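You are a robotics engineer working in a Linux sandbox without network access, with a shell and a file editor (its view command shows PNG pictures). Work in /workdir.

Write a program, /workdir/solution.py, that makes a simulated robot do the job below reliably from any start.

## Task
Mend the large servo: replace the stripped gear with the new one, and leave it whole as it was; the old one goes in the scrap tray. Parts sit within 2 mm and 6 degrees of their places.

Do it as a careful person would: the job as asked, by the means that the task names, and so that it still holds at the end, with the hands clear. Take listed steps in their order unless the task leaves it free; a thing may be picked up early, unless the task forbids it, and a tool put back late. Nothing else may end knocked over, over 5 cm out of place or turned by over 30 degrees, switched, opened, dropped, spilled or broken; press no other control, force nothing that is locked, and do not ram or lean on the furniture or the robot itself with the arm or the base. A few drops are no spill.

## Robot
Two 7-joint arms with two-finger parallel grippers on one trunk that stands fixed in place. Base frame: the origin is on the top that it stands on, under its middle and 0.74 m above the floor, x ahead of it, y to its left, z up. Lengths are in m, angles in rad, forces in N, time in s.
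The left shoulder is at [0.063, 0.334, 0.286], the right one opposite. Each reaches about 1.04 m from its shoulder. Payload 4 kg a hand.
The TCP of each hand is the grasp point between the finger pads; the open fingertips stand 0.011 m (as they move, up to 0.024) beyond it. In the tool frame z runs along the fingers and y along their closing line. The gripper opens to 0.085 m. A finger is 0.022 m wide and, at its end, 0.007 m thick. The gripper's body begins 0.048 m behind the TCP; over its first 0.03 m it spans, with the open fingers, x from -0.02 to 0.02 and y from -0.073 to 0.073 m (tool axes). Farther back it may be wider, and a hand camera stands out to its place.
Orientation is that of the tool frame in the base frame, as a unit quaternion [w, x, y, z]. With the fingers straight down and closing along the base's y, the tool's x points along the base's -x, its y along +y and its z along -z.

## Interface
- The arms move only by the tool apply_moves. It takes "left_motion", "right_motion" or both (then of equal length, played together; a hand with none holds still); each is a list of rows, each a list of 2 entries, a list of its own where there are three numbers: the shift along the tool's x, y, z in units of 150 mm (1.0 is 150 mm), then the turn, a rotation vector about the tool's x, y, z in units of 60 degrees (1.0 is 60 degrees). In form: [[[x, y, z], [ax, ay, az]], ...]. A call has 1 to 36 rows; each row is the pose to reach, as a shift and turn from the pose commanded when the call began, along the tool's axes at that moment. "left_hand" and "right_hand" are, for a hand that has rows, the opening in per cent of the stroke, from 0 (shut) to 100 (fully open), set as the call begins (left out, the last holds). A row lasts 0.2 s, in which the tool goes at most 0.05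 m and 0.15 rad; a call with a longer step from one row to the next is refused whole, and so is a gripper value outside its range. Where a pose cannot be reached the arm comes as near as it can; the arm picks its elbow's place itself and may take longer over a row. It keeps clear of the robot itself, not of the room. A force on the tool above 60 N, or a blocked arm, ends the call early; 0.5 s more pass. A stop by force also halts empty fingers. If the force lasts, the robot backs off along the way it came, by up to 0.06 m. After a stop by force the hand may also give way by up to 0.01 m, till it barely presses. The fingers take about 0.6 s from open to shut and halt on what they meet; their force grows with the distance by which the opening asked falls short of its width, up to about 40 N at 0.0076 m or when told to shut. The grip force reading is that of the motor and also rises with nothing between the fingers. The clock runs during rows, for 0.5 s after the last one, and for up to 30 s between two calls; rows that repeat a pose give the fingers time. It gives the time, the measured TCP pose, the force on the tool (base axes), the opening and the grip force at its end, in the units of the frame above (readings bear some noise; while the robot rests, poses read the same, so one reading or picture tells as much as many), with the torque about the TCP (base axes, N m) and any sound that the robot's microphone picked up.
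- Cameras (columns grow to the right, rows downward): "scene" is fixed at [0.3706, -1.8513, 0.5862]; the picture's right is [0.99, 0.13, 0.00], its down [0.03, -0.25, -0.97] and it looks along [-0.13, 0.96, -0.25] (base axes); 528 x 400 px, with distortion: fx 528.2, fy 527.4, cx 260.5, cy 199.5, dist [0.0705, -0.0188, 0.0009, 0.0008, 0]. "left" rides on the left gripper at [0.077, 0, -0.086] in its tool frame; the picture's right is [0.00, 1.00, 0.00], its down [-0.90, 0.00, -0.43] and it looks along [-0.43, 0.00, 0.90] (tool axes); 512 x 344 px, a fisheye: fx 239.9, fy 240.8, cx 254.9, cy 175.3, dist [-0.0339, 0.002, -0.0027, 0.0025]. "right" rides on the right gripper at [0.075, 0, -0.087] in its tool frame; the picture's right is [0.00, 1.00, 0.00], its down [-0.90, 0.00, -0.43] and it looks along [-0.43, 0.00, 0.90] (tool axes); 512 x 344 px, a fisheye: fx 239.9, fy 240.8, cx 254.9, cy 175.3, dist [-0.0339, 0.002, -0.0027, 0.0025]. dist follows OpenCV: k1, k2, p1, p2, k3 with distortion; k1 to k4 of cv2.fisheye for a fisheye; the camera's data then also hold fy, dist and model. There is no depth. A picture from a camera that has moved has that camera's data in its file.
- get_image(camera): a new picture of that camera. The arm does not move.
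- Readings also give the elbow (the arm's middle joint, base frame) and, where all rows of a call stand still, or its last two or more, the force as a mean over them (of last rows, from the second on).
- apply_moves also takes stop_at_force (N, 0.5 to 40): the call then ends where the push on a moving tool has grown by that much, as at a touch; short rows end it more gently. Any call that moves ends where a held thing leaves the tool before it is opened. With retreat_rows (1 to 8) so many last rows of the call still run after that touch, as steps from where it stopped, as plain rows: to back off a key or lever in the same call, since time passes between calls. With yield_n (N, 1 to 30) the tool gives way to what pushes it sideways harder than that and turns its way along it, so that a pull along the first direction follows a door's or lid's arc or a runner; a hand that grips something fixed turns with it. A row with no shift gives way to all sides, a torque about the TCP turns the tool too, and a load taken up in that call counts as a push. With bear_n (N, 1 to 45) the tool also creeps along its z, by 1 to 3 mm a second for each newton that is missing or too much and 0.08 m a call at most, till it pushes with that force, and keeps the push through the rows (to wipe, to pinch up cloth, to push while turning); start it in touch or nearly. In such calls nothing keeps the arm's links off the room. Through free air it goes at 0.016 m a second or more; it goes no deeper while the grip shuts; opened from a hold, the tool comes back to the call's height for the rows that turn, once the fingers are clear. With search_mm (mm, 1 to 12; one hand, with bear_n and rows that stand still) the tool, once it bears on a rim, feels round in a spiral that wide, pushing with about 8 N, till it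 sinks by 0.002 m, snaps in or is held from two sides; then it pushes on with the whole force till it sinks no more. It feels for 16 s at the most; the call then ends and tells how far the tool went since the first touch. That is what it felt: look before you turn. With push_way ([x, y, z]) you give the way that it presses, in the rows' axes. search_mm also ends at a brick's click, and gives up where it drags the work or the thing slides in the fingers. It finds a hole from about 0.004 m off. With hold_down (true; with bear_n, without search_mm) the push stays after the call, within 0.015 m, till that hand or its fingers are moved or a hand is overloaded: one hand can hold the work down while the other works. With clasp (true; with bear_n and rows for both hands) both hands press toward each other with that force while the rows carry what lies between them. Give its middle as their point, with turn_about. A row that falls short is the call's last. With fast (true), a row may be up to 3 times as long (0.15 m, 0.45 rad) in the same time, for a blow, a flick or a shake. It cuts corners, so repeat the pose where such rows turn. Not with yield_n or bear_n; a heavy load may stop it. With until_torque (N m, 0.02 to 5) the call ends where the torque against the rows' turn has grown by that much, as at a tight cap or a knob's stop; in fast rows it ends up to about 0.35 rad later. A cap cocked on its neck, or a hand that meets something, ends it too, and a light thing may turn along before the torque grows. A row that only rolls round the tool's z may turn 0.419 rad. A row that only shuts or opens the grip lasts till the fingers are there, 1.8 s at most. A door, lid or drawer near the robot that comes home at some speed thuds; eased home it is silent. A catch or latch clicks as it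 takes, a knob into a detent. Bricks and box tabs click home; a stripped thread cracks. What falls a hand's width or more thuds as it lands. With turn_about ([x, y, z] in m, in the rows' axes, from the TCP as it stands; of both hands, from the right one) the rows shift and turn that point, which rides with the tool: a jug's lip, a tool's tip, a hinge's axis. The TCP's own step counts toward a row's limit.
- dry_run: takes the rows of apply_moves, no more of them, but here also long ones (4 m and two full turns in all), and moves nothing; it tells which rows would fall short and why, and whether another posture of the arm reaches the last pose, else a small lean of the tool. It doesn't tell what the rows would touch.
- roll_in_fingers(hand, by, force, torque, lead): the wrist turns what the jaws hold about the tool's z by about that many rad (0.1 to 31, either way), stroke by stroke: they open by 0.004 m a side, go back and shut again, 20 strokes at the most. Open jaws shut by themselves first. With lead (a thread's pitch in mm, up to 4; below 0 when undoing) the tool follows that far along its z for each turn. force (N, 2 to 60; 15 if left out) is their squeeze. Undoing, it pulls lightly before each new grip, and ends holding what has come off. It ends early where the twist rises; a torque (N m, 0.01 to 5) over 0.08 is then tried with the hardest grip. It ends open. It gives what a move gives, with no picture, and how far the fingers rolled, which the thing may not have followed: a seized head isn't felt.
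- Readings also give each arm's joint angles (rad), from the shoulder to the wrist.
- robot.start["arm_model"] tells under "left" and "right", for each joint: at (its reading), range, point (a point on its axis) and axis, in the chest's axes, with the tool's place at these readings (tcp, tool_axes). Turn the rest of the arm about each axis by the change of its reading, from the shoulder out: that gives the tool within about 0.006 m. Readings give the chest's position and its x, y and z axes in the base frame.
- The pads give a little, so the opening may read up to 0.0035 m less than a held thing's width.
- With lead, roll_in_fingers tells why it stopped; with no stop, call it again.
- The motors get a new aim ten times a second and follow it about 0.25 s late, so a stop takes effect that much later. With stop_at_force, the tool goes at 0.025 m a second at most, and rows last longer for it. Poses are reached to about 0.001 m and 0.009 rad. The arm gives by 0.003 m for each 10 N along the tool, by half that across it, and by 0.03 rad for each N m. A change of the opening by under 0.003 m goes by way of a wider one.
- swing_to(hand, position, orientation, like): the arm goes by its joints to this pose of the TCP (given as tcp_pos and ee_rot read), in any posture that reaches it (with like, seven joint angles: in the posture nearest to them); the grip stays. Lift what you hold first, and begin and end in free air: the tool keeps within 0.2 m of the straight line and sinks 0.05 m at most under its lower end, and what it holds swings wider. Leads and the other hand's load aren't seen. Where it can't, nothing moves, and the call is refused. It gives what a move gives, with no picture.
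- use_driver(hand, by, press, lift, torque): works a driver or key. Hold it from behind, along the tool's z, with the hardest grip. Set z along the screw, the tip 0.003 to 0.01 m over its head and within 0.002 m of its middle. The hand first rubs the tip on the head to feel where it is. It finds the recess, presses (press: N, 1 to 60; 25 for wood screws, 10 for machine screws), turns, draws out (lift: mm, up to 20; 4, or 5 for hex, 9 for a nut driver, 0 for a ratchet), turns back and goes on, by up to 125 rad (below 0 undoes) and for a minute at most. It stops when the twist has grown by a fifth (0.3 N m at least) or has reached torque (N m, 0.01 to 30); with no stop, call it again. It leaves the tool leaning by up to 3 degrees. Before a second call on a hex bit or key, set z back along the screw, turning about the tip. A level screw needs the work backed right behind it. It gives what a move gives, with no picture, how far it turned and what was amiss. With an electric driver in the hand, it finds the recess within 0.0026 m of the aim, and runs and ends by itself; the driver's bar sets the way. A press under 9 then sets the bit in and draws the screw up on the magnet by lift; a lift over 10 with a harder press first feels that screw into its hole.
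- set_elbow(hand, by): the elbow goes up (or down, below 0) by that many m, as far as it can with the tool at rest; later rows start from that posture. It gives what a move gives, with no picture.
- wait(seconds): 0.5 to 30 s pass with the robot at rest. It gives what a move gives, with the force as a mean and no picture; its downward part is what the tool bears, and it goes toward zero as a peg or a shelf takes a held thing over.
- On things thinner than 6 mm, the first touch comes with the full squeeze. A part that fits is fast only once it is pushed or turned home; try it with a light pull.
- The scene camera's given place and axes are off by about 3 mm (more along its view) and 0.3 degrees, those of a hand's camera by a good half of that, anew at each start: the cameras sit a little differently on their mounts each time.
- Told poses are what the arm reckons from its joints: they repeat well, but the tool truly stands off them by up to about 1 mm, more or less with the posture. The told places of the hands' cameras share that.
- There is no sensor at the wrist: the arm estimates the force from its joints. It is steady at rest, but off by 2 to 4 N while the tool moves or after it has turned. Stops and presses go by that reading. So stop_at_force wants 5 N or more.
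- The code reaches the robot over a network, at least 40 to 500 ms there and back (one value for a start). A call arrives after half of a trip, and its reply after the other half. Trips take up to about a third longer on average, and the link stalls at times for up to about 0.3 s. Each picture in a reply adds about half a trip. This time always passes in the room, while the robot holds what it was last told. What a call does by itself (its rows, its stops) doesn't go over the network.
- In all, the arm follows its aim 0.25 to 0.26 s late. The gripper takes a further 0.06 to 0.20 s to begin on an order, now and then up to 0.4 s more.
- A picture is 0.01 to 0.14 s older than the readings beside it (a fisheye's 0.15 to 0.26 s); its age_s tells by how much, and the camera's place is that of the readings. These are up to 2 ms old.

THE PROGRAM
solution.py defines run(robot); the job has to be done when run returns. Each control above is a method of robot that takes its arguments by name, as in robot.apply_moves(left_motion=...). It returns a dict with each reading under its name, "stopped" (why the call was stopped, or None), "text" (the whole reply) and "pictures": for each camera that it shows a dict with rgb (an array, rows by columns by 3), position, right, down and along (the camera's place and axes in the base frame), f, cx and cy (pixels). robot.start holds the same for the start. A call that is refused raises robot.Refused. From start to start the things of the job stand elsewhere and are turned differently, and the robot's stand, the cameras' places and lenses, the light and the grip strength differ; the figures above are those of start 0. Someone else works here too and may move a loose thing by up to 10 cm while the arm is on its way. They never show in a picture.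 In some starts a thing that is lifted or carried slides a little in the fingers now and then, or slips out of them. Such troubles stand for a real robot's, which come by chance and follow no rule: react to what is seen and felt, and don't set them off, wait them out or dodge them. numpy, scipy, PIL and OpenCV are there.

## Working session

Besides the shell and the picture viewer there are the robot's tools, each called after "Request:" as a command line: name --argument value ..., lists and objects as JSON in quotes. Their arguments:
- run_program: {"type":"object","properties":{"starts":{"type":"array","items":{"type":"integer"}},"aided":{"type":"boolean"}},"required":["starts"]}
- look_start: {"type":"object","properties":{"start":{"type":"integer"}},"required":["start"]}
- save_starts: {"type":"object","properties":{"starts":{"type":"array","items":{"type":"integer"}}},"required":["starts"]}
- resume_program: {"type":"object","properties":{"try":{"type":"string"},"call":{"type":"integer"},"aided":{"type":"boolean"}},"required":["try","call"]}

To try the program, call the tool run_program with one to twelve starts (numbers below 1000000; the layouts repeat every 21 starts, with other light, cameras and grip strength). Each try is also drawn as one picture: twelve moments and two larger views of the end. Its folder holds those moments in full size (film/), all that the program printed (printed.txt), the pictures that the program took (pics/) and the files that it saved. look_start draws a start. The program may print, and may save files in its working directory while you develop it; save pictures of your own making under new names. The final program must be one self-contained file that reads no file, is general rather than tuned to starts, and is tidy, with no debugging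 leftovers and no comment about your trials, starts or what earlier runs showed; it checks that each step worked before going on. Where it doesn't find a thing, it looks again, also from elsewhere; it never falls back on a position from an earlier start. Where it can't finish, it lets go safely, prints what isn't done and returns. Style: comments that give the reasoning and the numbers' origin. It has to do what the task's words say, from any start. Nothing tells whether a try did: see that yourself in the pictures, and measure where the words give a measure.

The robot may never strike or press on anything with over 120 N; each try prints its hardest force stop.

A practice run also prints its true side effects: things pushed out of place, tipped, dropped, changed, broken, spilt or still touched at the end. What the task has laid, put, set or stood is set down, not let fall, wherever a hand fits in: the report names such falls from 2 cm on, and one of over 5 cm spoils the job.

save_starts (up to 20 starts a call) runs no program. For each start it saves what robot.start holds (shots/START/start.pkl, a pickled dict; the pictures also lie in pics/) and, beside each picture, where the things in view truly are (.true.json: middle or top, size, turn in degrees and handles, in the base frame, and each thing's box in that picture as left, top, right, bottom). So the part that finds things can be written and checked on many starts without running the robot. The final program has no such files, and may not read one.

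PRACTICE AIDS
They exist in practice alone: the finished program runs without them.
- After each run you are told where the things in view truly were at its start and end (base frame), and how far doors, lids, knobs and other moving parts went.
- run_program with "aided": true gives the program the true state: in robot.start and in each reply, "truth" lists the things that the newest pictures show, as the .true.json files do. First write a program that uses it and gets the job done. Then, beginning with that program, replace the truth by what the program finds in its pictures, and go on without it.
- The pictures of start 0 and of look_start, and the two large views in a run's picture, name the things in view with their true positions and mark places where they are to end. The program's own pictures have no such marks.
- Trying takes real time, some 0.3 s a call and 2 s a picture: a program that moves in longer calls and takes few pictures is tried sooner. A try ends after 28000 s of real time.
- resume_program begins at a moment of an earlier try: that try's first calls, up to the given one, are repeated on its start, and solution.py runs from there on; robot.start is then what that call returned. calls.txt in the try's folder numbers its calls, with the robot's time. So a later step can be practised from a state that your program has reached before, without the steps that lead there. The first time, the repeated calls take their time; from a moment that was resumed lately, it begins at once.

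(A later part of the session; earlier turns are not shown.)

View /workdir/pics/sc0.png

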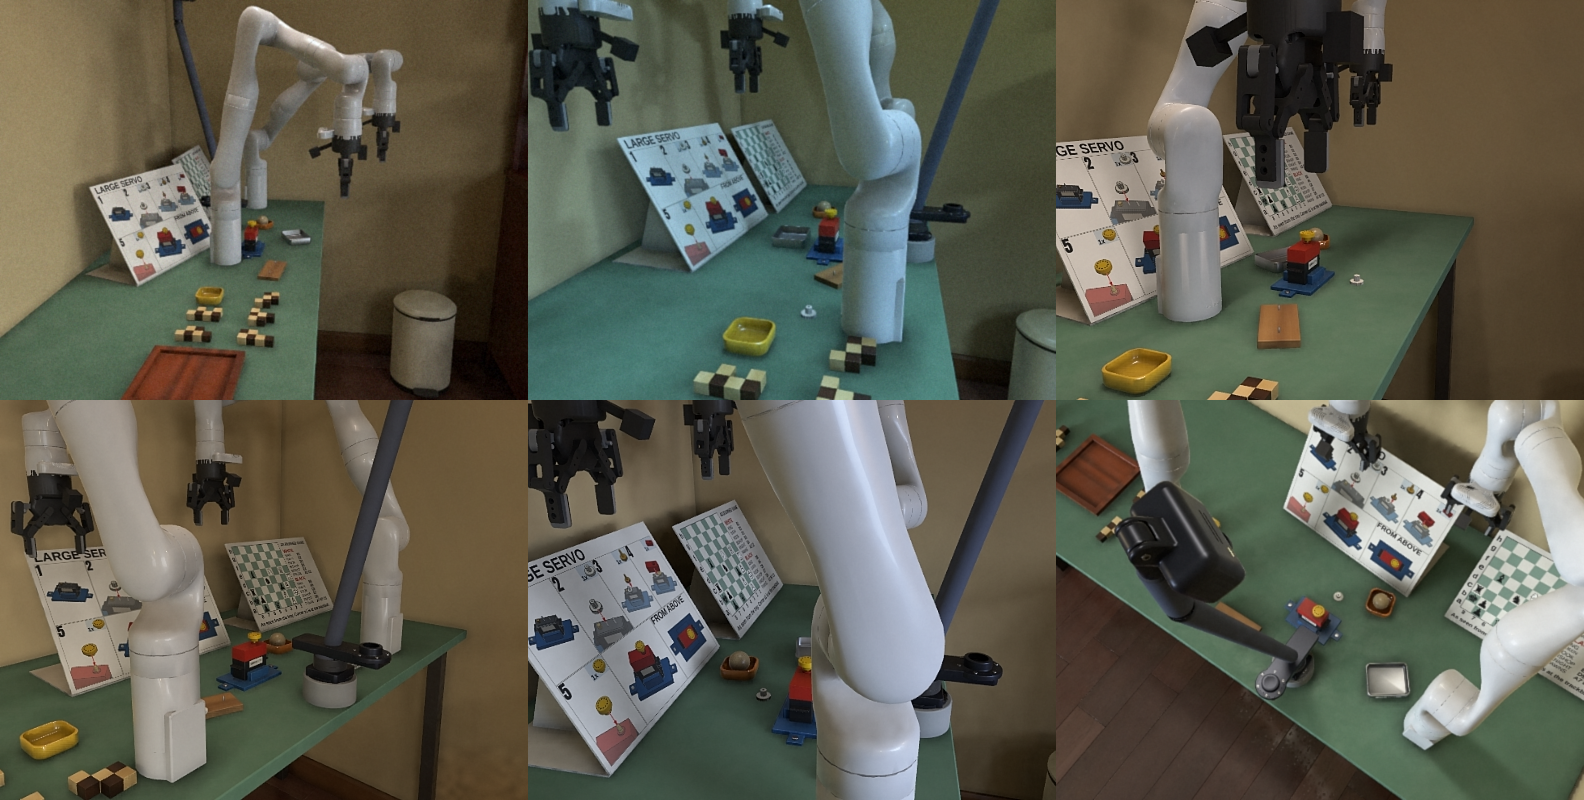

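View /workdir/pics/sc1.png

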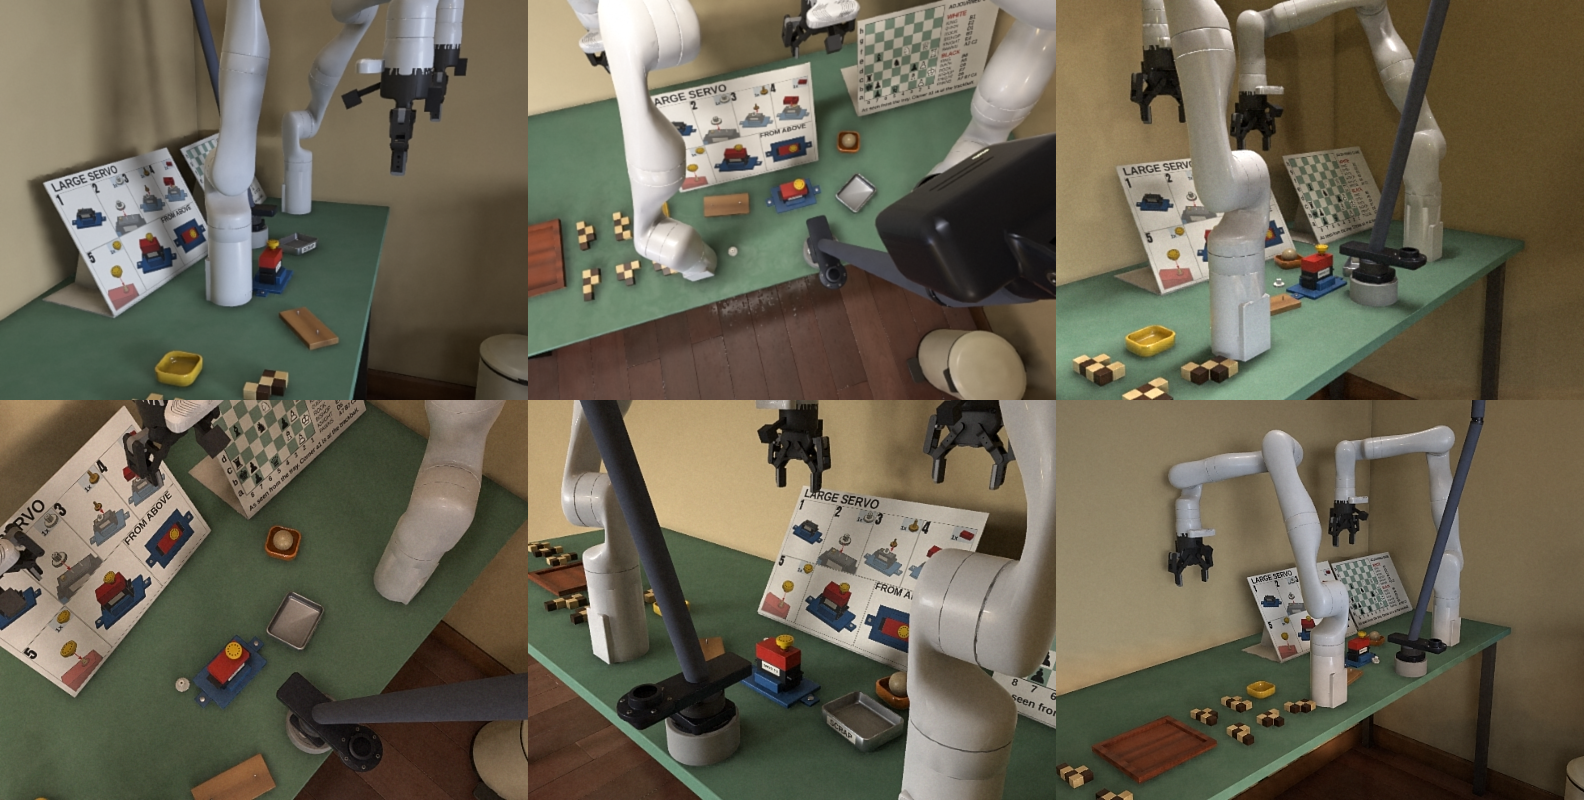

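View /workdir/pics/sc2.png

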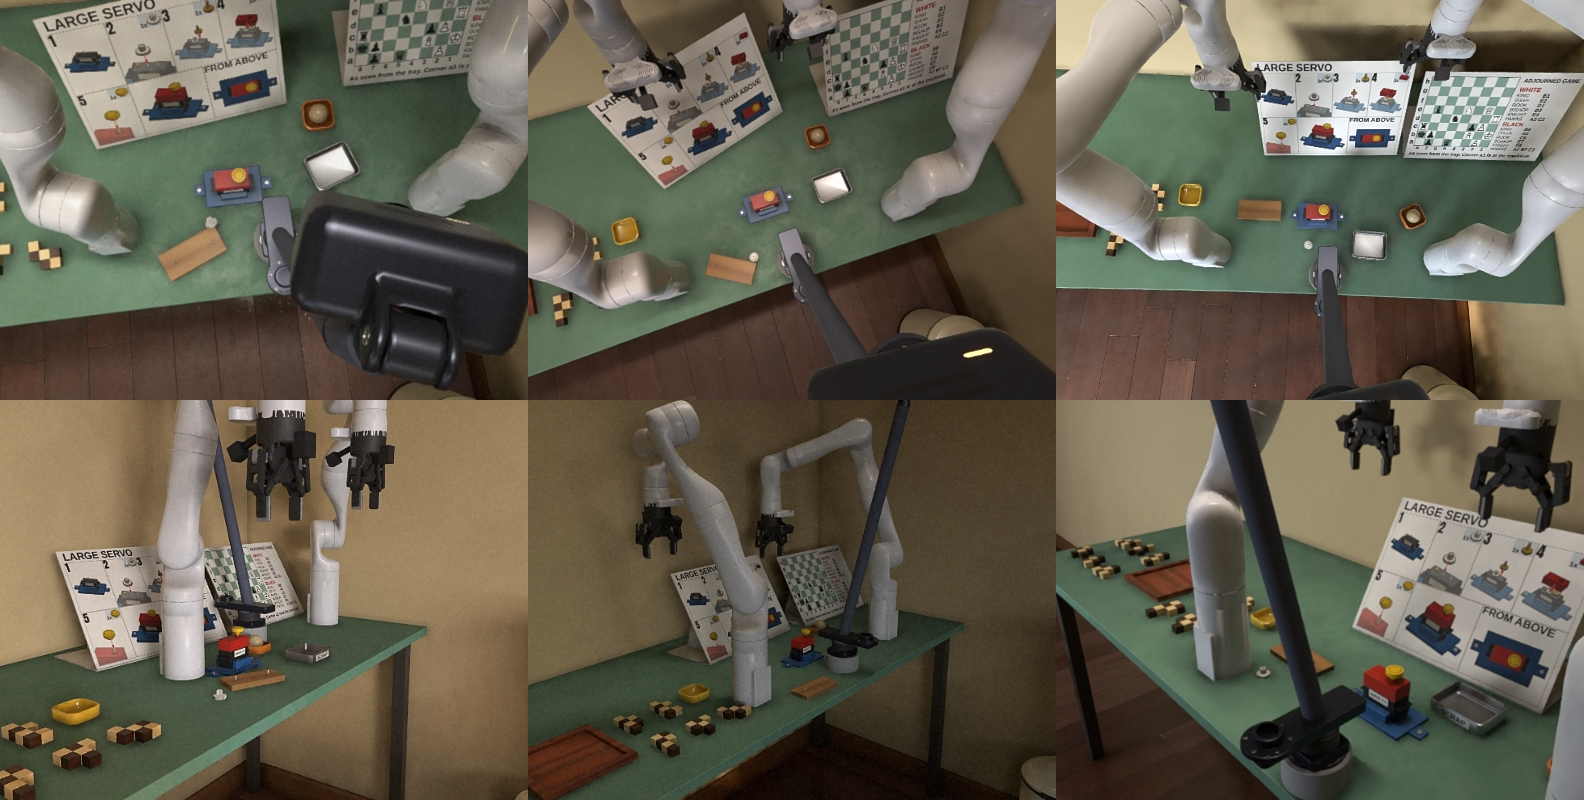

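View /workdir/pics/sc3.png

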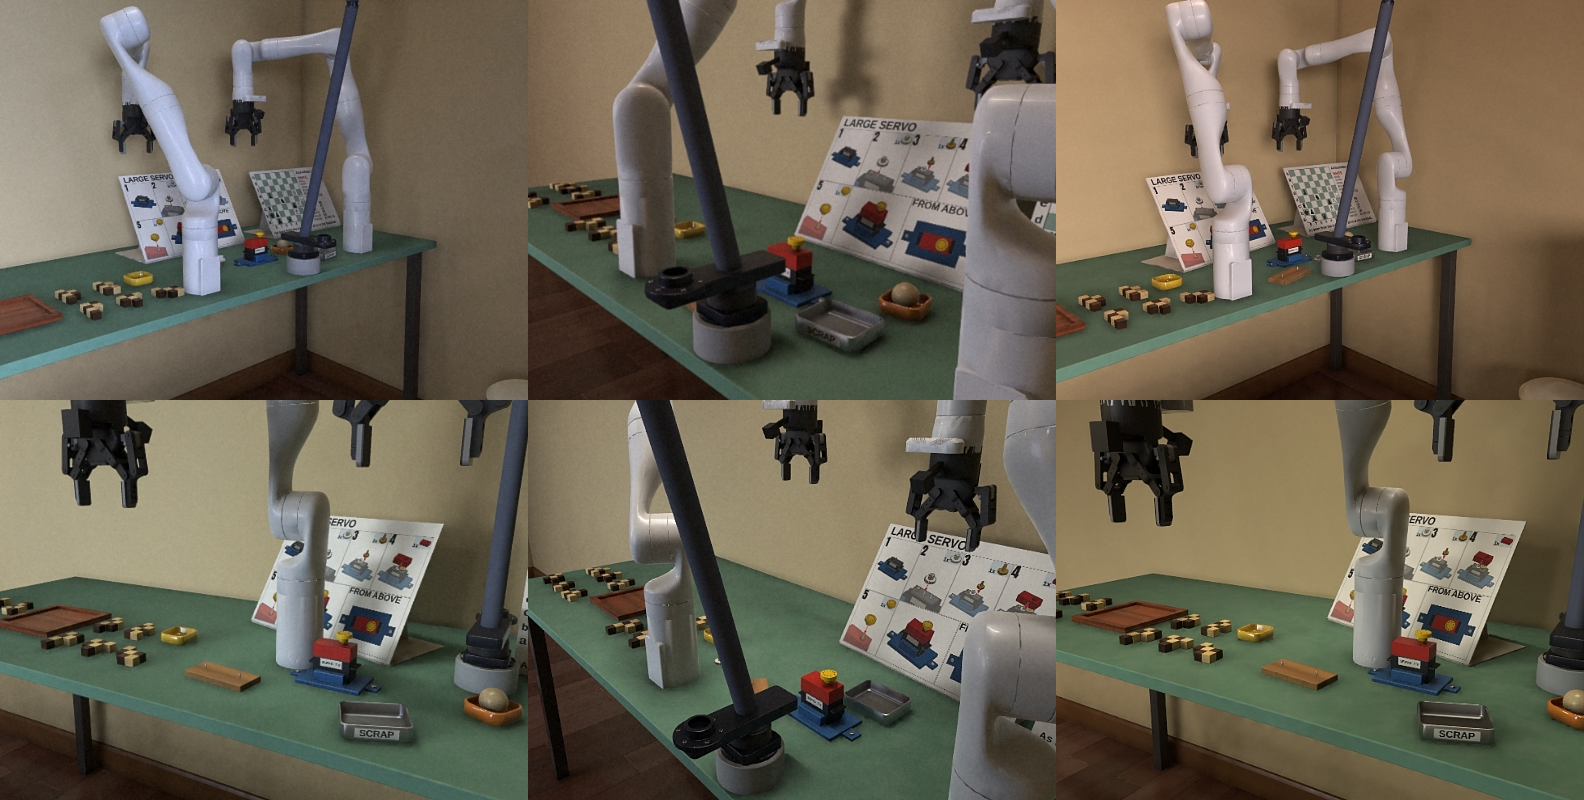

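```bash
mkdir -p /workdir/dev; cd /workdir; cat > dev/lib0.py <<'E'
import numpy as np, cv2, pickle, json
from scipy.spatial.transform import Rotation as Rot
def q2R(q): return Rot.from_quat([q[1],q[2],q[3],q[0]]).as_matrix()
def R2q(R):
    x,y,z,w=Rot.from_matrix(R).as_quat(); return [w,x,y,z]
DOWN=np.diag([-1.,1,-1])
def Rz(a): return Rot.from_rotvec([0,0,a]).as_matrix()
def down(yaw,pitch=0.,roll=0.):
    return Rz(np.radians(yaw))@DOWN@Rot.from_rotvec([0,np.radians(pitch),0]).as_matrix()@Rot.from_rotvec([np.radians(roll),0,0]).as_matrix()
class Arm:
    def __init__(s,robot,name):
        s.r=robot; s.n=name; s.last=robot.start; s.sync()
    def sync(s): s.p=s.pos.copy(); s.R=s.rot.copy()
    @property
    def pos(s): return np.array(s.last[s.n+'_tcp_pos'])
    @property
    def rot(s): return q2R(s.last[s.n+'_ee_rot'])
    def show(s,tag=''):
        l=s.last;n=s.n
        extra=[t for t in l['text'].split('\n') if not t.startswith(('left_','right_','chest','time'))]
        print(tag,'t',l['time'],'cmd',s.p.round(4),'pos',s.pos,'dR',np.degrees(Rot.from_matrix(s.rot@s.R.T).as_rotvec()).round(2),'F',l[n+'_wrist_force'],'M',l[n+'_moment'],'w',l[n+'_grip_width'],'gf',l[n+'_finger_force'],'stop',l['stopped'],extra)
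    def rows(s,p,R,step=.04,astep=.13,hold=0):
        d=s.R.T@(np.array(p)-s.p); w=Rot.from_matrix(s.R.T@R).as_rotvec()
        n=int(max(1,np.ceil(np.linalg.norm(d)/step),np.ceil(np.linalg.norm(w)/astep)))
        rows=[[(d*k/n/.15).tolist(),(w*k/n/(np.pi/3)).tolist()] for k in range(1,n+1)]
        return rows+[rows[-1]]*hold
    def go(s,p=None,R=None,w=None,step=.04,astep=.13,hold=0,tag='',**kw):
        p=s.p if p is None else np.array(p,float); R=s.R if R is None else R
        rows=s.rows(p,R,step,astep,hold)
        kw[s.n+'_motion']=rows
        if w is not None: kw[s.n+'_hand']=float(np.clip(w/.085*100,0,100))
        s.last=s.r.apply_moves(**kw)
        s.p=p.copy(); s.R=R.copy()
        s.show(tag)
        if s.last['stopped'] or np.linalg.norm(s.pos-p)>.012: s.sync()
        return s.last
    def swing(s,p,R,like=None):
        kw={} if like is None else dict(like=list(like))
        s.last=s.r.swing_to(hand=s.n,position=list(map(float,p)),orientation=list(map(float,R2q(R))),**kw)
        s.p=np.array(p,float); s.R=R.copy(); s.show('swing'); print(s.last[s.n+'_joint angles'])
    def pic(s,name=None,cam=None):
        o=s.r.get_image(camera=cam or s.n)
        P=o['pictures'][cam or s.n]
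        if name:
            P=dict(P); P['tcp']=np.array(o.get(s.n+'_tcp_pos',s.pos)); P['R']=q2R(o.get(s.n+'_ee_rot',R2q(s.rot))); P['truth']=o.get('truth'); P['w']=s.last[s.n+'_grip_width']
            pickle.dump(P,open(name+'.pkl','wb'))
        return P
    def camto(s,c,R,**kw):
        return s.go(np.array(c)-R@np.array([.076,0,-.0865]),R,**kw)
    def lookat(s,t,dist,R,**kw):
        return s.camto(np.array(t)-R@np.array([-.43,0,.903])*dist,R,**kw)
E
cat > dev/e1.py <<'E'
def run(robot):
    print(robot.start.get('truth'))
    A=Arm(robot,'right'); B=Arm(robot,'left')
    B.go([.35,.45,.35])
    print(B.last.keys(), B.last.get('pictures',{}).keys())
    R=down(0,-30)
    A.go([.3,-.15,.3],R)
    k=0
    for z,x in ((.19,.485),(.07,.42)):
        for y in (-.15,-.05,.05,.15):
            A.lookat([x,y,z],.17,R,hold=2); A.pic(f'leaf{k}'); k+=1
    A.go([.25,0,.2],down(0),hold=2); A.pic('s0')
    A.go([.177,0.03,.125],down(0),hold=2); A.pic('s1')
    A.go([.177,0.03,.125],down(90),hold=2); A.pic('s2')
    print(A.last['text'])
    A.go([.177,0.03,.125],down(170),hold=2); A.pic('s3')
    print(A.last['text'])
    o=robot.get_image(camera='scene'); print(o['text'],o.keys())
E
cat dev/lib0.py dev/e1.py > solution.py
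```

```text
(no output)
```

Request:
run_program --starts '[14]' --aided true

```text
start 14: the program ran to its end; ended at 30 s after 27 calls; force stops 0; side effects: none; picture: runs/003_start14/film.png
truly, at the start (base frame, m): new gear middle [0.087, 0.057, 0.008], turned -173.0 degrees; gear cover middle [0.177, 0.03, 0.062], turned -90.0 degrees; drive wheel middle [0.177, 0.014, 0.086], turned -90.0 degrees; scrap top [0.091, -0.123, 0.004], turned -94.0 degrees; position card middle [0.466, -0.435, 0.124], turned -90.0 degrees; leaflet middle [0.472, 0.001, 0.133], turned -88.0 degrees; gear holder middle [0.188, 0.208, 0.011], turned -90.0 degrees; small dish middle [0.227, 0.42, 0.011], turned -90.0 degrees; trackball ball middle [0.182, -0.253, 0.025], turned -161.0 degrees; small dish middle [0.182, -0.253, 0.011], turned -64.0 degrees
truly, at the end (base frame, m): new gear middle [0.087, 0.057, 0.008], turned -173.0 degrees; gear cover middle [0.177, 0.03, 0.062], turned -90.0 degrees; drive wheel middle [0.177, 0.014, 0.086], turned -90.0 degrees; scrap top [0.091, -0.123, 0.004], turned -94.0 degrees; scrap tray middle [0.091, -0.123, 0.012], turned -94.0 degrees; gear holder middle [0.188, 0.208, 0.011], turned -90.0 degrees; leaflet middle [0.472, 0.001, 0.133], turned -88.0 degrees; trackball ball middle [0.182, -0.253, 0.025], turned -161.0 degrees; small dish middle [0.182, -0.253, 0.011], turned -64.0 degrees; small dish middle [0.227, 0.42, 0.011], turned -90.0 degrees; puzzle piece middle [0.217, 0.518, 0.009], turned 179.0 degrees; puzzle piece middle [0.217, 0.615, 0.009], turned -88.0 degrees; puzzle piece middle [0.077, 0.421, 0.009], turned -177.0 degrees; puzzle piece middle [0.077, 0.518, 0.009], turned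 -1.0 degrees
s the arm can: row 10 (row 10: joint 3, 7 at its end (1 is at the shoulder); short by 0.001 m and 0.122 rad)', "right joints allow a turn about the tool's z of: [4.363, 0.0]"]
time: 28.7
left_tcp_pos: [0.3501, 0.4499, 0.3496]
left_ee_rot: [-0.001, 0.0, 1.0, 0.001]
left_wrist_force: [-0.4, 0.4, 1.8]
left_moment: [-0.05, -0.03, -0.01]
left_grip_width: 0.0851
left_finger_force: 0.0
left_joint angles: [-1.6, 0.454, -1.735, 1.688, 0.449, 1.539, 2.974]
left_elbow: [0.0421, 0.5081, 0.667]
right_tcp_pos: [0.1762, 0.0309, 0.125]
right_ee_rot: [0.004, -0.515, 0.857, -0.004]
right_wrist_force: [0.0, -3.3, -0.5]
right_moment: [0.41, 0.17, -0.15]
right_grip_width: 0.0851
right_finger_force: 0.1
right_joint angles: [-1.876, -0.417, -3.058, 2.002, -0.033, 0.721, 3.06]
right_elbow: [0.094, -0.1619, 0.67]
right hand out of reach, approached as far as the arm can: row 10 (row 10: joint 3, 7 at its end (1 is at the shoulder); short by 0.001 m and 0.122 rad)
right joints allow a turn about the tool's z of: [4.363, 0.0]
chest position: [-0.0, -0.0001, 0.2857]
chest axes: [[1.0, 0.0, 0.0], [0.0, 1.0, 0.0], [0.0, 0.0, 1.0]]
 t 29.7 cmd [0.177 0.03  0.125] pos [0.1753 0.0312 0.1254] dR [   0.68   -1.4  -107.06] F [-0.5, -3.6, -0.6] M [0.61, 0.01, -0.13] w 0.0851 gf 0.1 stop None ['right hand out of reach, approached as far as the arm can: row 1 (row 1: joint 3, 7 at its end (1 is at the shoulder); short by 0.001 m and 0.105 rad)', "right joints allow a turn about the tool's z of: [4.363, 0.0]"]
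time: 29.7
left_tcp_pos: [0.3501, 0.45, 0.3496]
left_ee_rot: [-0.001, 0.0, 1.0, 0.001]
left_wrist_force: [0.1, 0.6, 2.5]
left_moment: [-0.07, 0.08, 0.0]
left_grip_width: 0.0851
left_finger_force: 0.1
left_joint angles: [-1.6, 0.454, -1.735, 1.688, 0.449, 1.539, 2.974]
left_elbow: [0.0421, 0.5081, 0.667]
right_tcp_pos: [0.1753, 0.0312, 0.1254]
right_ee_rot: [0.006, -0.522, 0.853, -0.01]
right_wrist_force: [-0.5, -3.6, -0.6]
right_moment: [0.61, 0.01, -0.13]
right_grip_width: 0.0851
right_finger_force: 0.1
right_joint angles: [-1.861, -0.421, -3.054, 1.995, -0.019, 0.73, 3.054]
right_elbow: [0.0919, -0.16, 0.6701]
right hand out of reach, approached as far as the arm can: row 1 (row 1: joint 3, 7 at its end (1 is at the shoulder); short by 0.001 m and 0.105 rad)
right joints allow a turn about the tool's z of: [4.363, 0.0]
chest position: [-0.0, -0.0001, 0.2857]
chest axes: [[1.0, 0.0, 0.0], [0.0, 1.0, 0.0], [0.0, 0.0, 1.0]]
taken dict_keys(['stopped', 'text', 'taken', 'truth', 'pictures'])
```

```bash
cd /workdir; ls runs/003_start14 runs/003_start14/*/ | head -120; cut -c1-330 runs/003_start14/printed.txt | head -18; cat runs/003_start14/calls.txt | cut -c1-200 | head
cat > dev/mont.py <<'E'
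import sys,pickle,numpy as np
from PIL import Image
# mont.py out cols scale [crop x0,y0,x1,y1] files
out,cols,sc=sys.argv[1],int(sys.argv[2]),float(sys.argv[3])
fs=sys.argv[4:]; crop=None
if ',' in fs[0]: crop=tuple(map(int,fs[0].split(','))); fs=fs[1:]
ims=[]
for f in fs:
    im=Image.fromarray(pickle.load(open(f,'rb'))['rgb']) if f.endswith('pkl') else Image.open(f).convert('RGB')
    if crop: im=im.crop(crop)
    ims.append(im.resize((int(im.width*sc),int(im.height*sc)),Image.BICUBIC))
w=max(i.width for i in ims);h=max(i.height for i in ims)
W=Image.new('RGB',(w*cols,h*((len(ims)+cols-1)//cols)))
for j,im in enumerate(ims): W.paste(im,(w*(j%cols),h*(j//cols)))
W.save(out)
E
python3 dev/mont.py pics/a.png 2 1.8 runs/003_start14/leaf{3,1,7,5}.pkl;python3 dev/mont.py pics/b.png 2 1.6 runs/003_start14/s{0,1,2}.pkl
```

```text
runs/003_start14:
calls.txt
film
film.png
leaf0.pkl
leaf1.pkl
leaf2.pkl
leaf3.pkl
leaf4.pkl
leaf5.pkl
leaf6.pkl
leaf7.pkl
pics
printed.txt
s0.pkl
s1.pkl
s2.pkl
s3.pkl
solution.py

runs/003_start14/film/:
00_0s.png
01_5s.png
02_5s.png
03_11s.png
04_18s.png
05_18s.png
06_24s.png
07_24s.png
08_30s.png
09_30s.png
10_30s.png
11_30s.png

runs/003_start14/pics/:
000_left.json
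000_left.png
000_right.json
000_right.png
000_scene.json
000_scene.png
005_right.json
005_right.png
007_right.json
007_right.png
010_right.json
010_right.png
012_right.json
012_right.png
014_right.json
014_right.png
017_right.json
017_right.png
019_right.json
019_right.png
021_right.json
021_right.png
024_right.json
024_right.png
026_right.json
026_right.png
028_right.json
028_right.png
031_right.json
031_right.png
032_scene.json
032_scene.png
[{'name': 'new gear', 'centre': [0.087, 0.057, 0.008], 'size': [0.025, 0.023, 0.016], 'yaw': -173.0, 'tilt': 0, 'foot_top_z': [0.0, 0.016]}, {'name': 'gear cover', 'centre': [0.177, 0.03, 0.062], 'size': [0.068, 0.036, 0.026], 'yaw': -90.0, 'tilt': 0, 'foot_top_z': [0.049, 0.075]}, {'name': 'drive wheel', 'centre': [0.177, 0.014
 t 3.2 cmd [0.35 0.45 0.35] pos [0.3499 0.4508 0.3498] dR [-0.34 -0.23 -0.  ] F [2.3, -0.3, -0.8] M [-0.01, 0.26, -0.05] w 0.0851 gf 0.1 stop None ["left joints allow a turn about the tool's z of: [0.698, -6.283]"]
dict_keys(['stopped', 'text', 'time', 'left_tcp_pos', 'left_ee_rot', 'left_wrist_force', 'left_moment', 'left_grip_width', 'left_finger_force', 'left_joint angles', 'left_elbow', 'right_tcp_pos', 'right_ee_rot', 'right_wrist_force', 'right_moment', 'right_grip_width', 'right_finger_force', 'right_joint angles', 'right_elbow', "l
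 t 5.2 cmd [ 0.3  -0.15  0.3 ] pos [ 0.2996 -0.1506  0.3   ] dR [-0.05 -0.13 -0.25] F [0.1, -1.3, 0.0] M [0.04, 0.28, 0.04] w 0.0851 gf 0.1 stop None ["right joints allow a turn about the tool's z of: [1.92, -1.047]"]
 t 7.6 cmd [ 0.454  -0.15    0.2495] pos [ 0.4543 -0.1498  0.2491] dR [ 0.06  0.34 -0.22] F [0.8, -0.7, 0.3] M [-0.06, 0.28, 0.02] w 0.0851 gf 0.1 stop None ["right joints allow a turn about the tool's z of: [6.283, -0.698]"]
 t 9.4 cmd [ 0.454  -0.05    0.2495] pos [ 0.4535 -0.0496  0.2493] dR [ 0.06  0.34 -0.22] F [1.1, 0.6, 2.2] M [-0.26, 0.46, -0.12] w 0.0851 gf 0.0 stop None ["right joints allow a turn about the tool's z of: [6.283, -1.047]"]
 t 11.2 cmd [0.454  0.05   0.2495] pos [0.4541 0.0504 0.2494] dR [ 0.06  0.34 -0.22] F [2.9, -1.0, 0.9] M [-0.02, 0.52, -0.03] w 0.0851 gf 0.0 stop None ["right joints allow a turn about the tool's z of: [6.283, -1.047]"]
 t 13.1 cmd [0.454  0.15   0.2495] pos [0.4542 0.1499 0.2494] dR [ 0.06  0.34 -0.22] F [1.9, -0.5, 0.7] M [-0.07, 0.52, -0.05] w 0.0851 gf 0.0 stop None ["right joints allow a turn about the tool's z of: [5.934, -1.047]"]
 t 16.1 cmd [ 0.389  -0.15    0.1295] pos [ 0.3888 -0.1497  0.1299] dR [ 0.14  0.2  -0.08] F [1.2, -0.1, 0.7] M [-0.12, 0.34, -0.06] w 0.0851 gf 0.0 stop None ["right joints allow a turn about the tool's z of: [6.283, -2.094]"]
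 t 17.9 cmd [ 0.389  -0.05    0.1295] pos [ 0.389  -0.0495  0.1297] dR [ 0.03  0.2  -0.11] F [1.6, 0.3, 0.3] M [-0.2, 0.39, -0.01] w 0.0851 gf 0.1 stop None ["right joints allow a turn about the tool's z of: [2.094, -1.745]"]
 t 19.8 cmd [0.389  0.05   0.1295] pos [0.3886 0.0503 0.1295] dR [ 0.03  0.2  -0.11] F [1.0, -1.2, 1.6] M [0.08, 0.44, -0.01] w 0.0851 gf 0.0 stop None ["right joints allow a turn about the tool's z of: [1.047, -1.571]"]
 t 21.6 cmd [0.389  0.15   0.1295] pos [0.3886 0.1503 0.1295] dR [ 0.03  0.2  -0.11] F [2.2, -1.0, 0.7] M [-0.03, 0.47, 0.0] w 0.0851 gf 0.0 stop None ["right joints allow a turn about the tool's z of: [0.698, -1.571]"]
 t 24.0 cmd [0.25 0.   0.2 ] pos [0.2494 0.0007 0.2005] dR [-0.11  0.    0.  ] F [1.5, -1.0, 0.6] M [0.12, 0.24, 0.02] w 0.0851 gf 0.1 stop None ["right joints allow a turn about the tool's z of: [2.793, -0.698]"]
 t 25.9 cmd [0.177 0.03  0.125] pos [0.1772 0.0305 0.1253] dR [-0.11 -0.11  0.  ] F [1.1, -1.2, 0.6] M [0.15, 0.32, -0.19] w 0.0851 gf 0.1 stop None ["right joints allow a turn about the tool's z of: [2.094, -1.047]"]
 t 28.7 cmd [0.177 0.03  0.125] pos [0.1762 0.0309 0.125 ] dR [ -0.    -0.65 -27.99] F [0.0, -3.3, -0.5] M [0.41, 0.17, -0.15] w 0.0851 gf 0.1 stop None ['right hand out of reach, approached as far as the arm can: row 10 (row 10: joint 3, 7 at its end (1 is at the shoulder); short by 0.001 m and 0.122 rad)', "right joints allow 
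time: 28.7
left_tcp_pos: [0.3501, 0.4499, 0.3496]
left_ee_rot: [-0.001, 0.0, 1.0, 0.001]
1 3.2 s apply_moves
2 5.2 s apply_moves
3 7.6 s apply_moves
4 7.7 s get_image
5 9.4 s apply_moves
6 9.5 s get_image
7 11.2 s apply_moves
8 11.4 s get_image
9 13.1 s apply_moves
10 13.2 s get_image
```

View /workdir/pics/a.png

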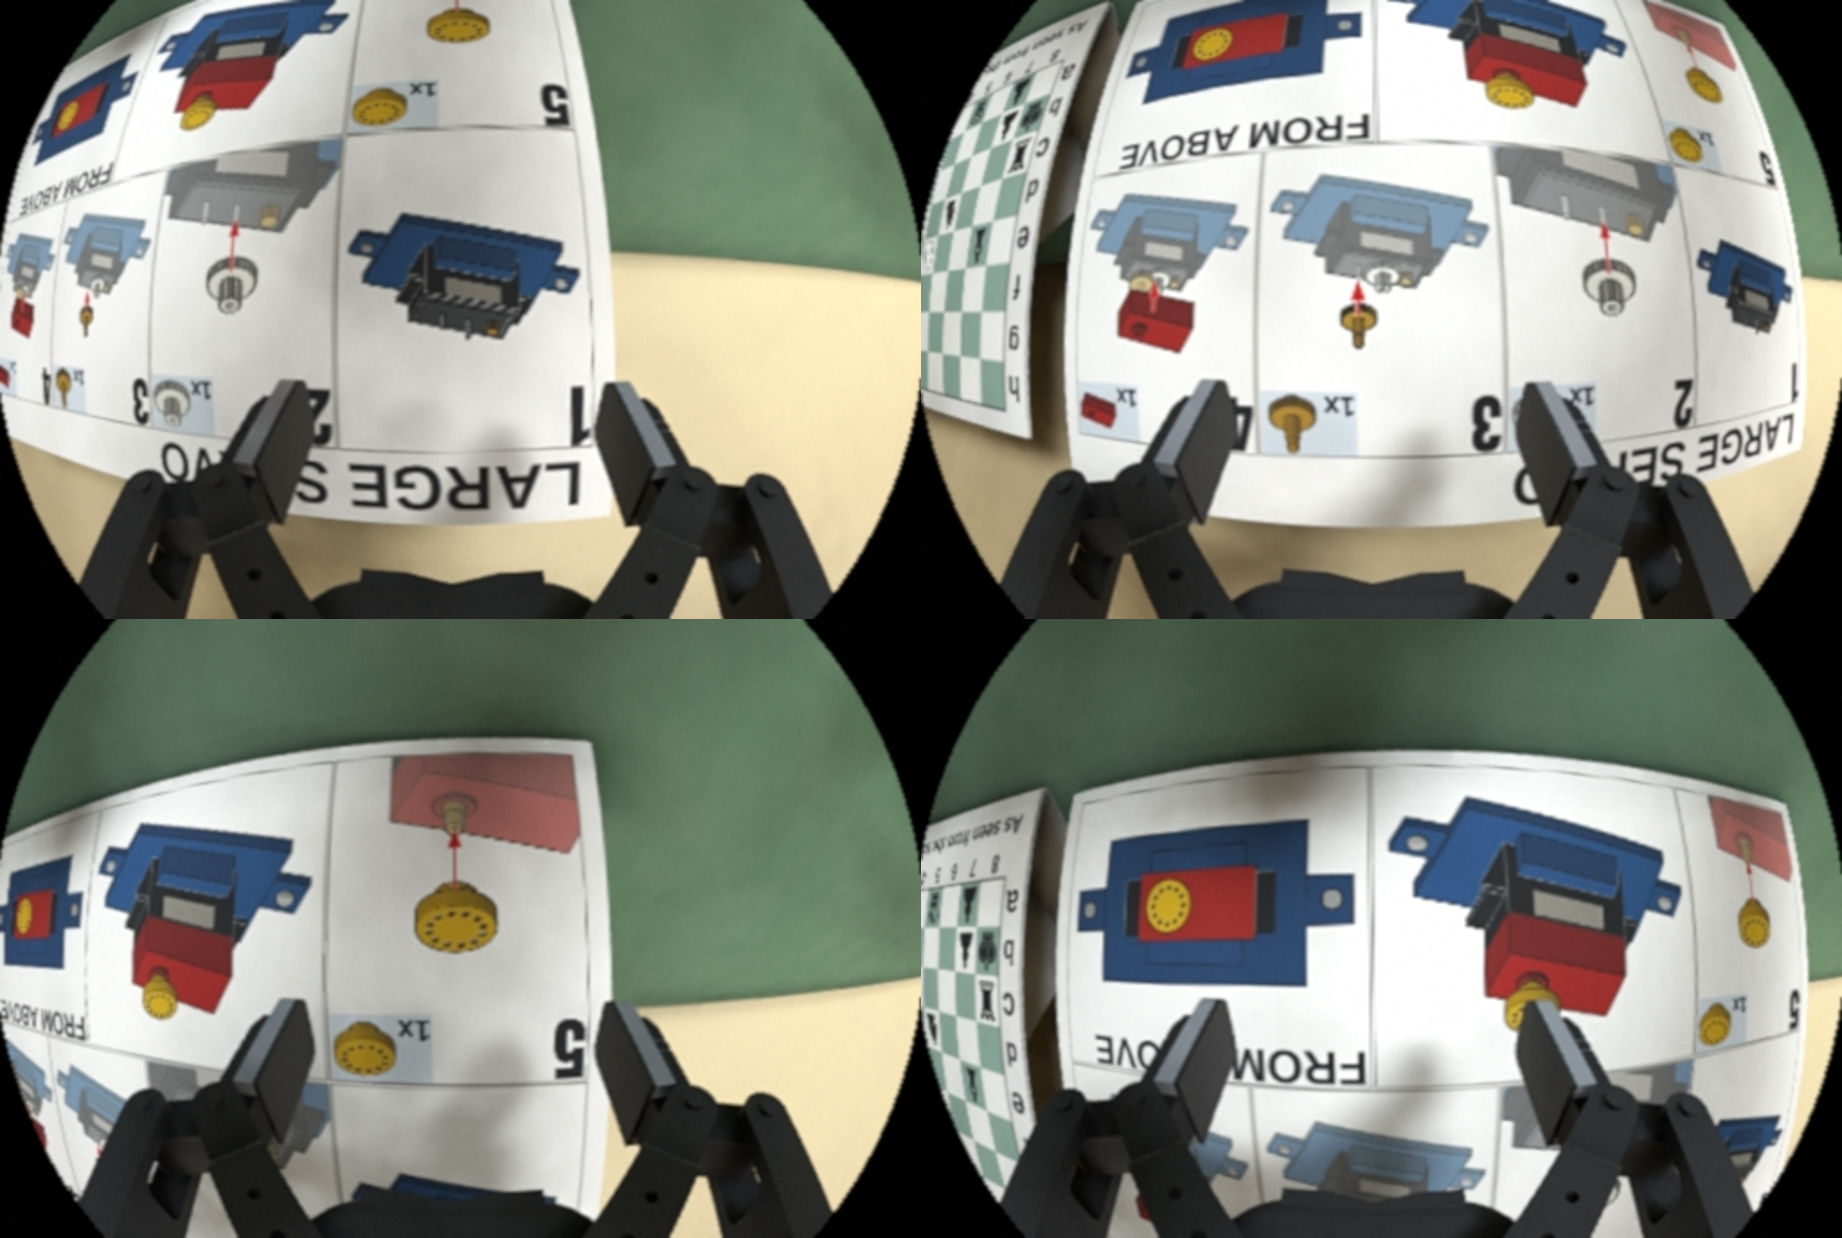

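View /workdir/pics/b.png

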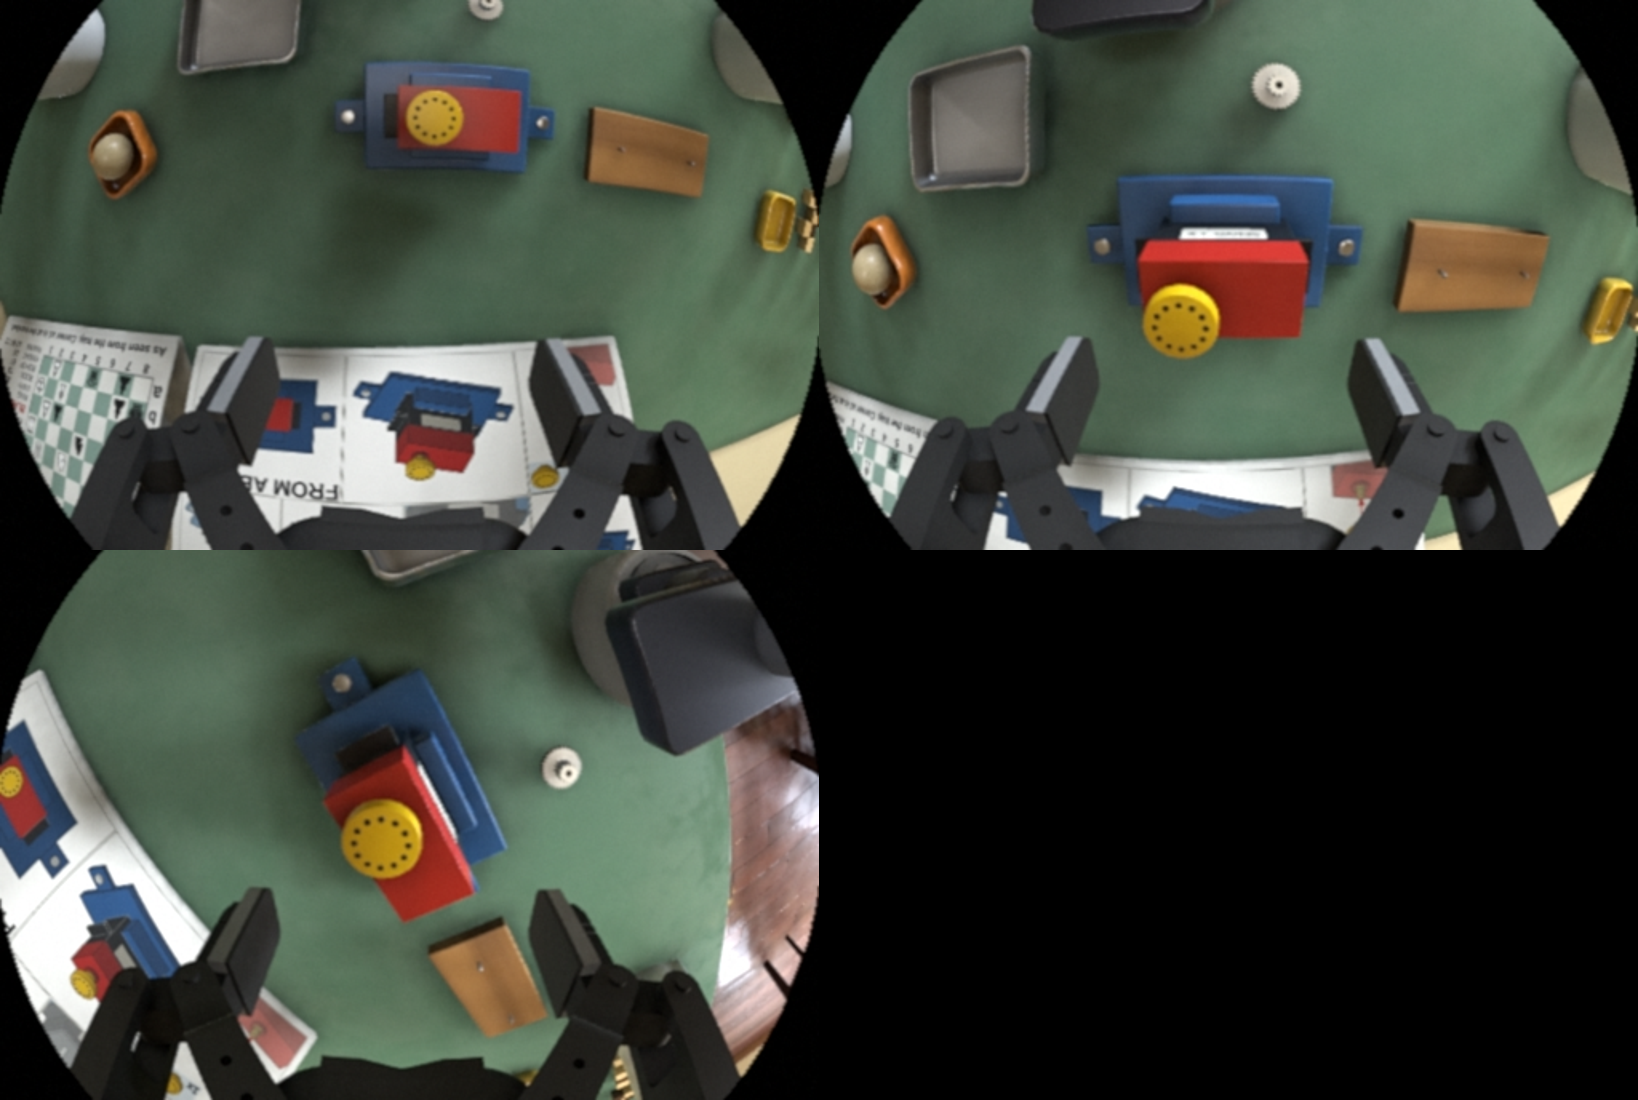

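```bash
cd /workdir; cat >> dev/lib0.py <<'E'
def face(phi,pitch=0.,roll=0.): return down(phi-180,pitch,roll)
class Kin:
    def __init__(s,start,name):
        m=start['arm_model'][name]; c=np.array(start['chest position'])
        s.q0=np.array(m['at']); s.rng=np.array(m['range']); s.pt=np.array(m['point'])+c
        s.ax=np.array(m['axis']); s.ax/=np.linalg.norm(s.ax,axis=1)[:,None]
        s.tcp=np.array(m['tcp'])+c; s.R0=np.array(m['tool_axes']).T
    def fk(s,q):
        R=np.eye(3);t=np.zeros(3);P=[];A=[]
        for i in range(7):
            P.append(R@s.pt[i]+t);A.append(R@s.ax[i])
            Ri=cv2.Rodrigues(s.ax[i]*(q[i]-s.q0[i]))[0]
            t=t+R@(s.pt[i]-Ri@s.pt[i]);R=R@Ri
        return R@s.tcp+t,R@s.R0,np.array(P),np.array(A)
    def ik(s,p,R,q=None):
        if q is None:
            d=np.array(p)-s.pt[0]; a=np.arctan2(d[1],d[0])*s.ax[0][2]
            q=np.array([a,.5,0,1.8,0,.84,0])
            _,R1,_,A=s.fk(q); q[6]=Rot.from_matrix(R@R1.T).as_rotvec()@A[6]
        q=np.array(q,float)
        for it in range(60):
            p1,R1,P,A=s.fk(q)
            e=np.r_[p-p1,.3*Rot.from_matrix(R@R1.T).as_rotvec()]
            if np.linalg.norm(e)<1e-4: break
            J=np.c_[np.cross(A,p1-P),.3*A].T; J[:,2]=0
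            dq=J.T@np.linalg.solve(J@J.T+1e-4*np.eye(6),e)
            q=np.clip(q+dq*min(1,.4/abs(dq).max()),s.rng[:,0],s.rng[:,1])
        return q,np.linalg.norm(e)
def _sw(s,p,R):
    q,e=Kin(s.r.start,s.n).ik(np.array(p),R); print('ik',q.round(2),e); s.swing(p,R,q)
Arm.sw=_sw
def tr(P,names=('gear','wheel')):
    for t in P.get('truth') or []:
        if any(n in t['name'] for n in names) and 'holder' not in t['name']: print('   ',t['name'],t['centre'],t['size'],t['yaw'],t['tilt'],t['foot_top_z'],{k:v for k,v in t.items() if k not in('name','centre','size','yaw','tilt','foot_top_z','box')})
E
sed -i "s/if not t.startswith(('left_','right_','chest','time'))/if not t.startswith(('left_','right_','chest','time','left joints allow','right joints allow'))/" dev/lib0.py
cat > dev/e2.py <<'E'
def run(robot):
    A=Arm(robot,'right'); B=Arm(robot,'left')
    R=face(90)
    B.sw([.3,.45,.35],face(-60))
    A.sw([.177,.014,.2],R)
    def views(n,c,z):
        for ph in (0,90,180):
            A.go([c[0],c[1],z],face(ph),hold=2); P=A.pic(f'{n}_{ph}')
        A.camto([c[0],c[1],z+.0865],R,hold=2); P=A.pic(f'{n}_top'); tr(P)
    def take(n,x,y,z,w,lift):
        A.go([x,y,z+.04],R,w=w); A.go([x,y,z],hold=2); A.go(w=0,hold=4,tag='grip'); A.pic(n+'_grip')
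        for k in range(1,5): A.go([x,y,z+.002*k],hold=2,tag='pull')
        A.go([x,y,z+lift],step=.005,hold=2); tr(A.pic(n+'_held'))
    def put(x,y,z,w):
        A.go([x,y,A.p[2]]); A.go([x,y,z+.008]); A.go([x,y,z-.006],stop_at_force=6,step=.002,tag='touch'); A.go(w=w,hold=3); A.go([x,y,.14],hold=2); tr(A.pic())
    take('wheel',.177,.014,.107,.05,.04)
    put(.28,-.06,.029,.05)
    views('nowheel',(.177,.03),.12)
    take('cover',.177,.03,.082,.06,.06)
    put(.28,.03,.033,.06)
    views('nocover',(.177,.03),.12)
E
cat dev/lib0.py dev/e2.py > solution.py
```

```text
(no output)
```

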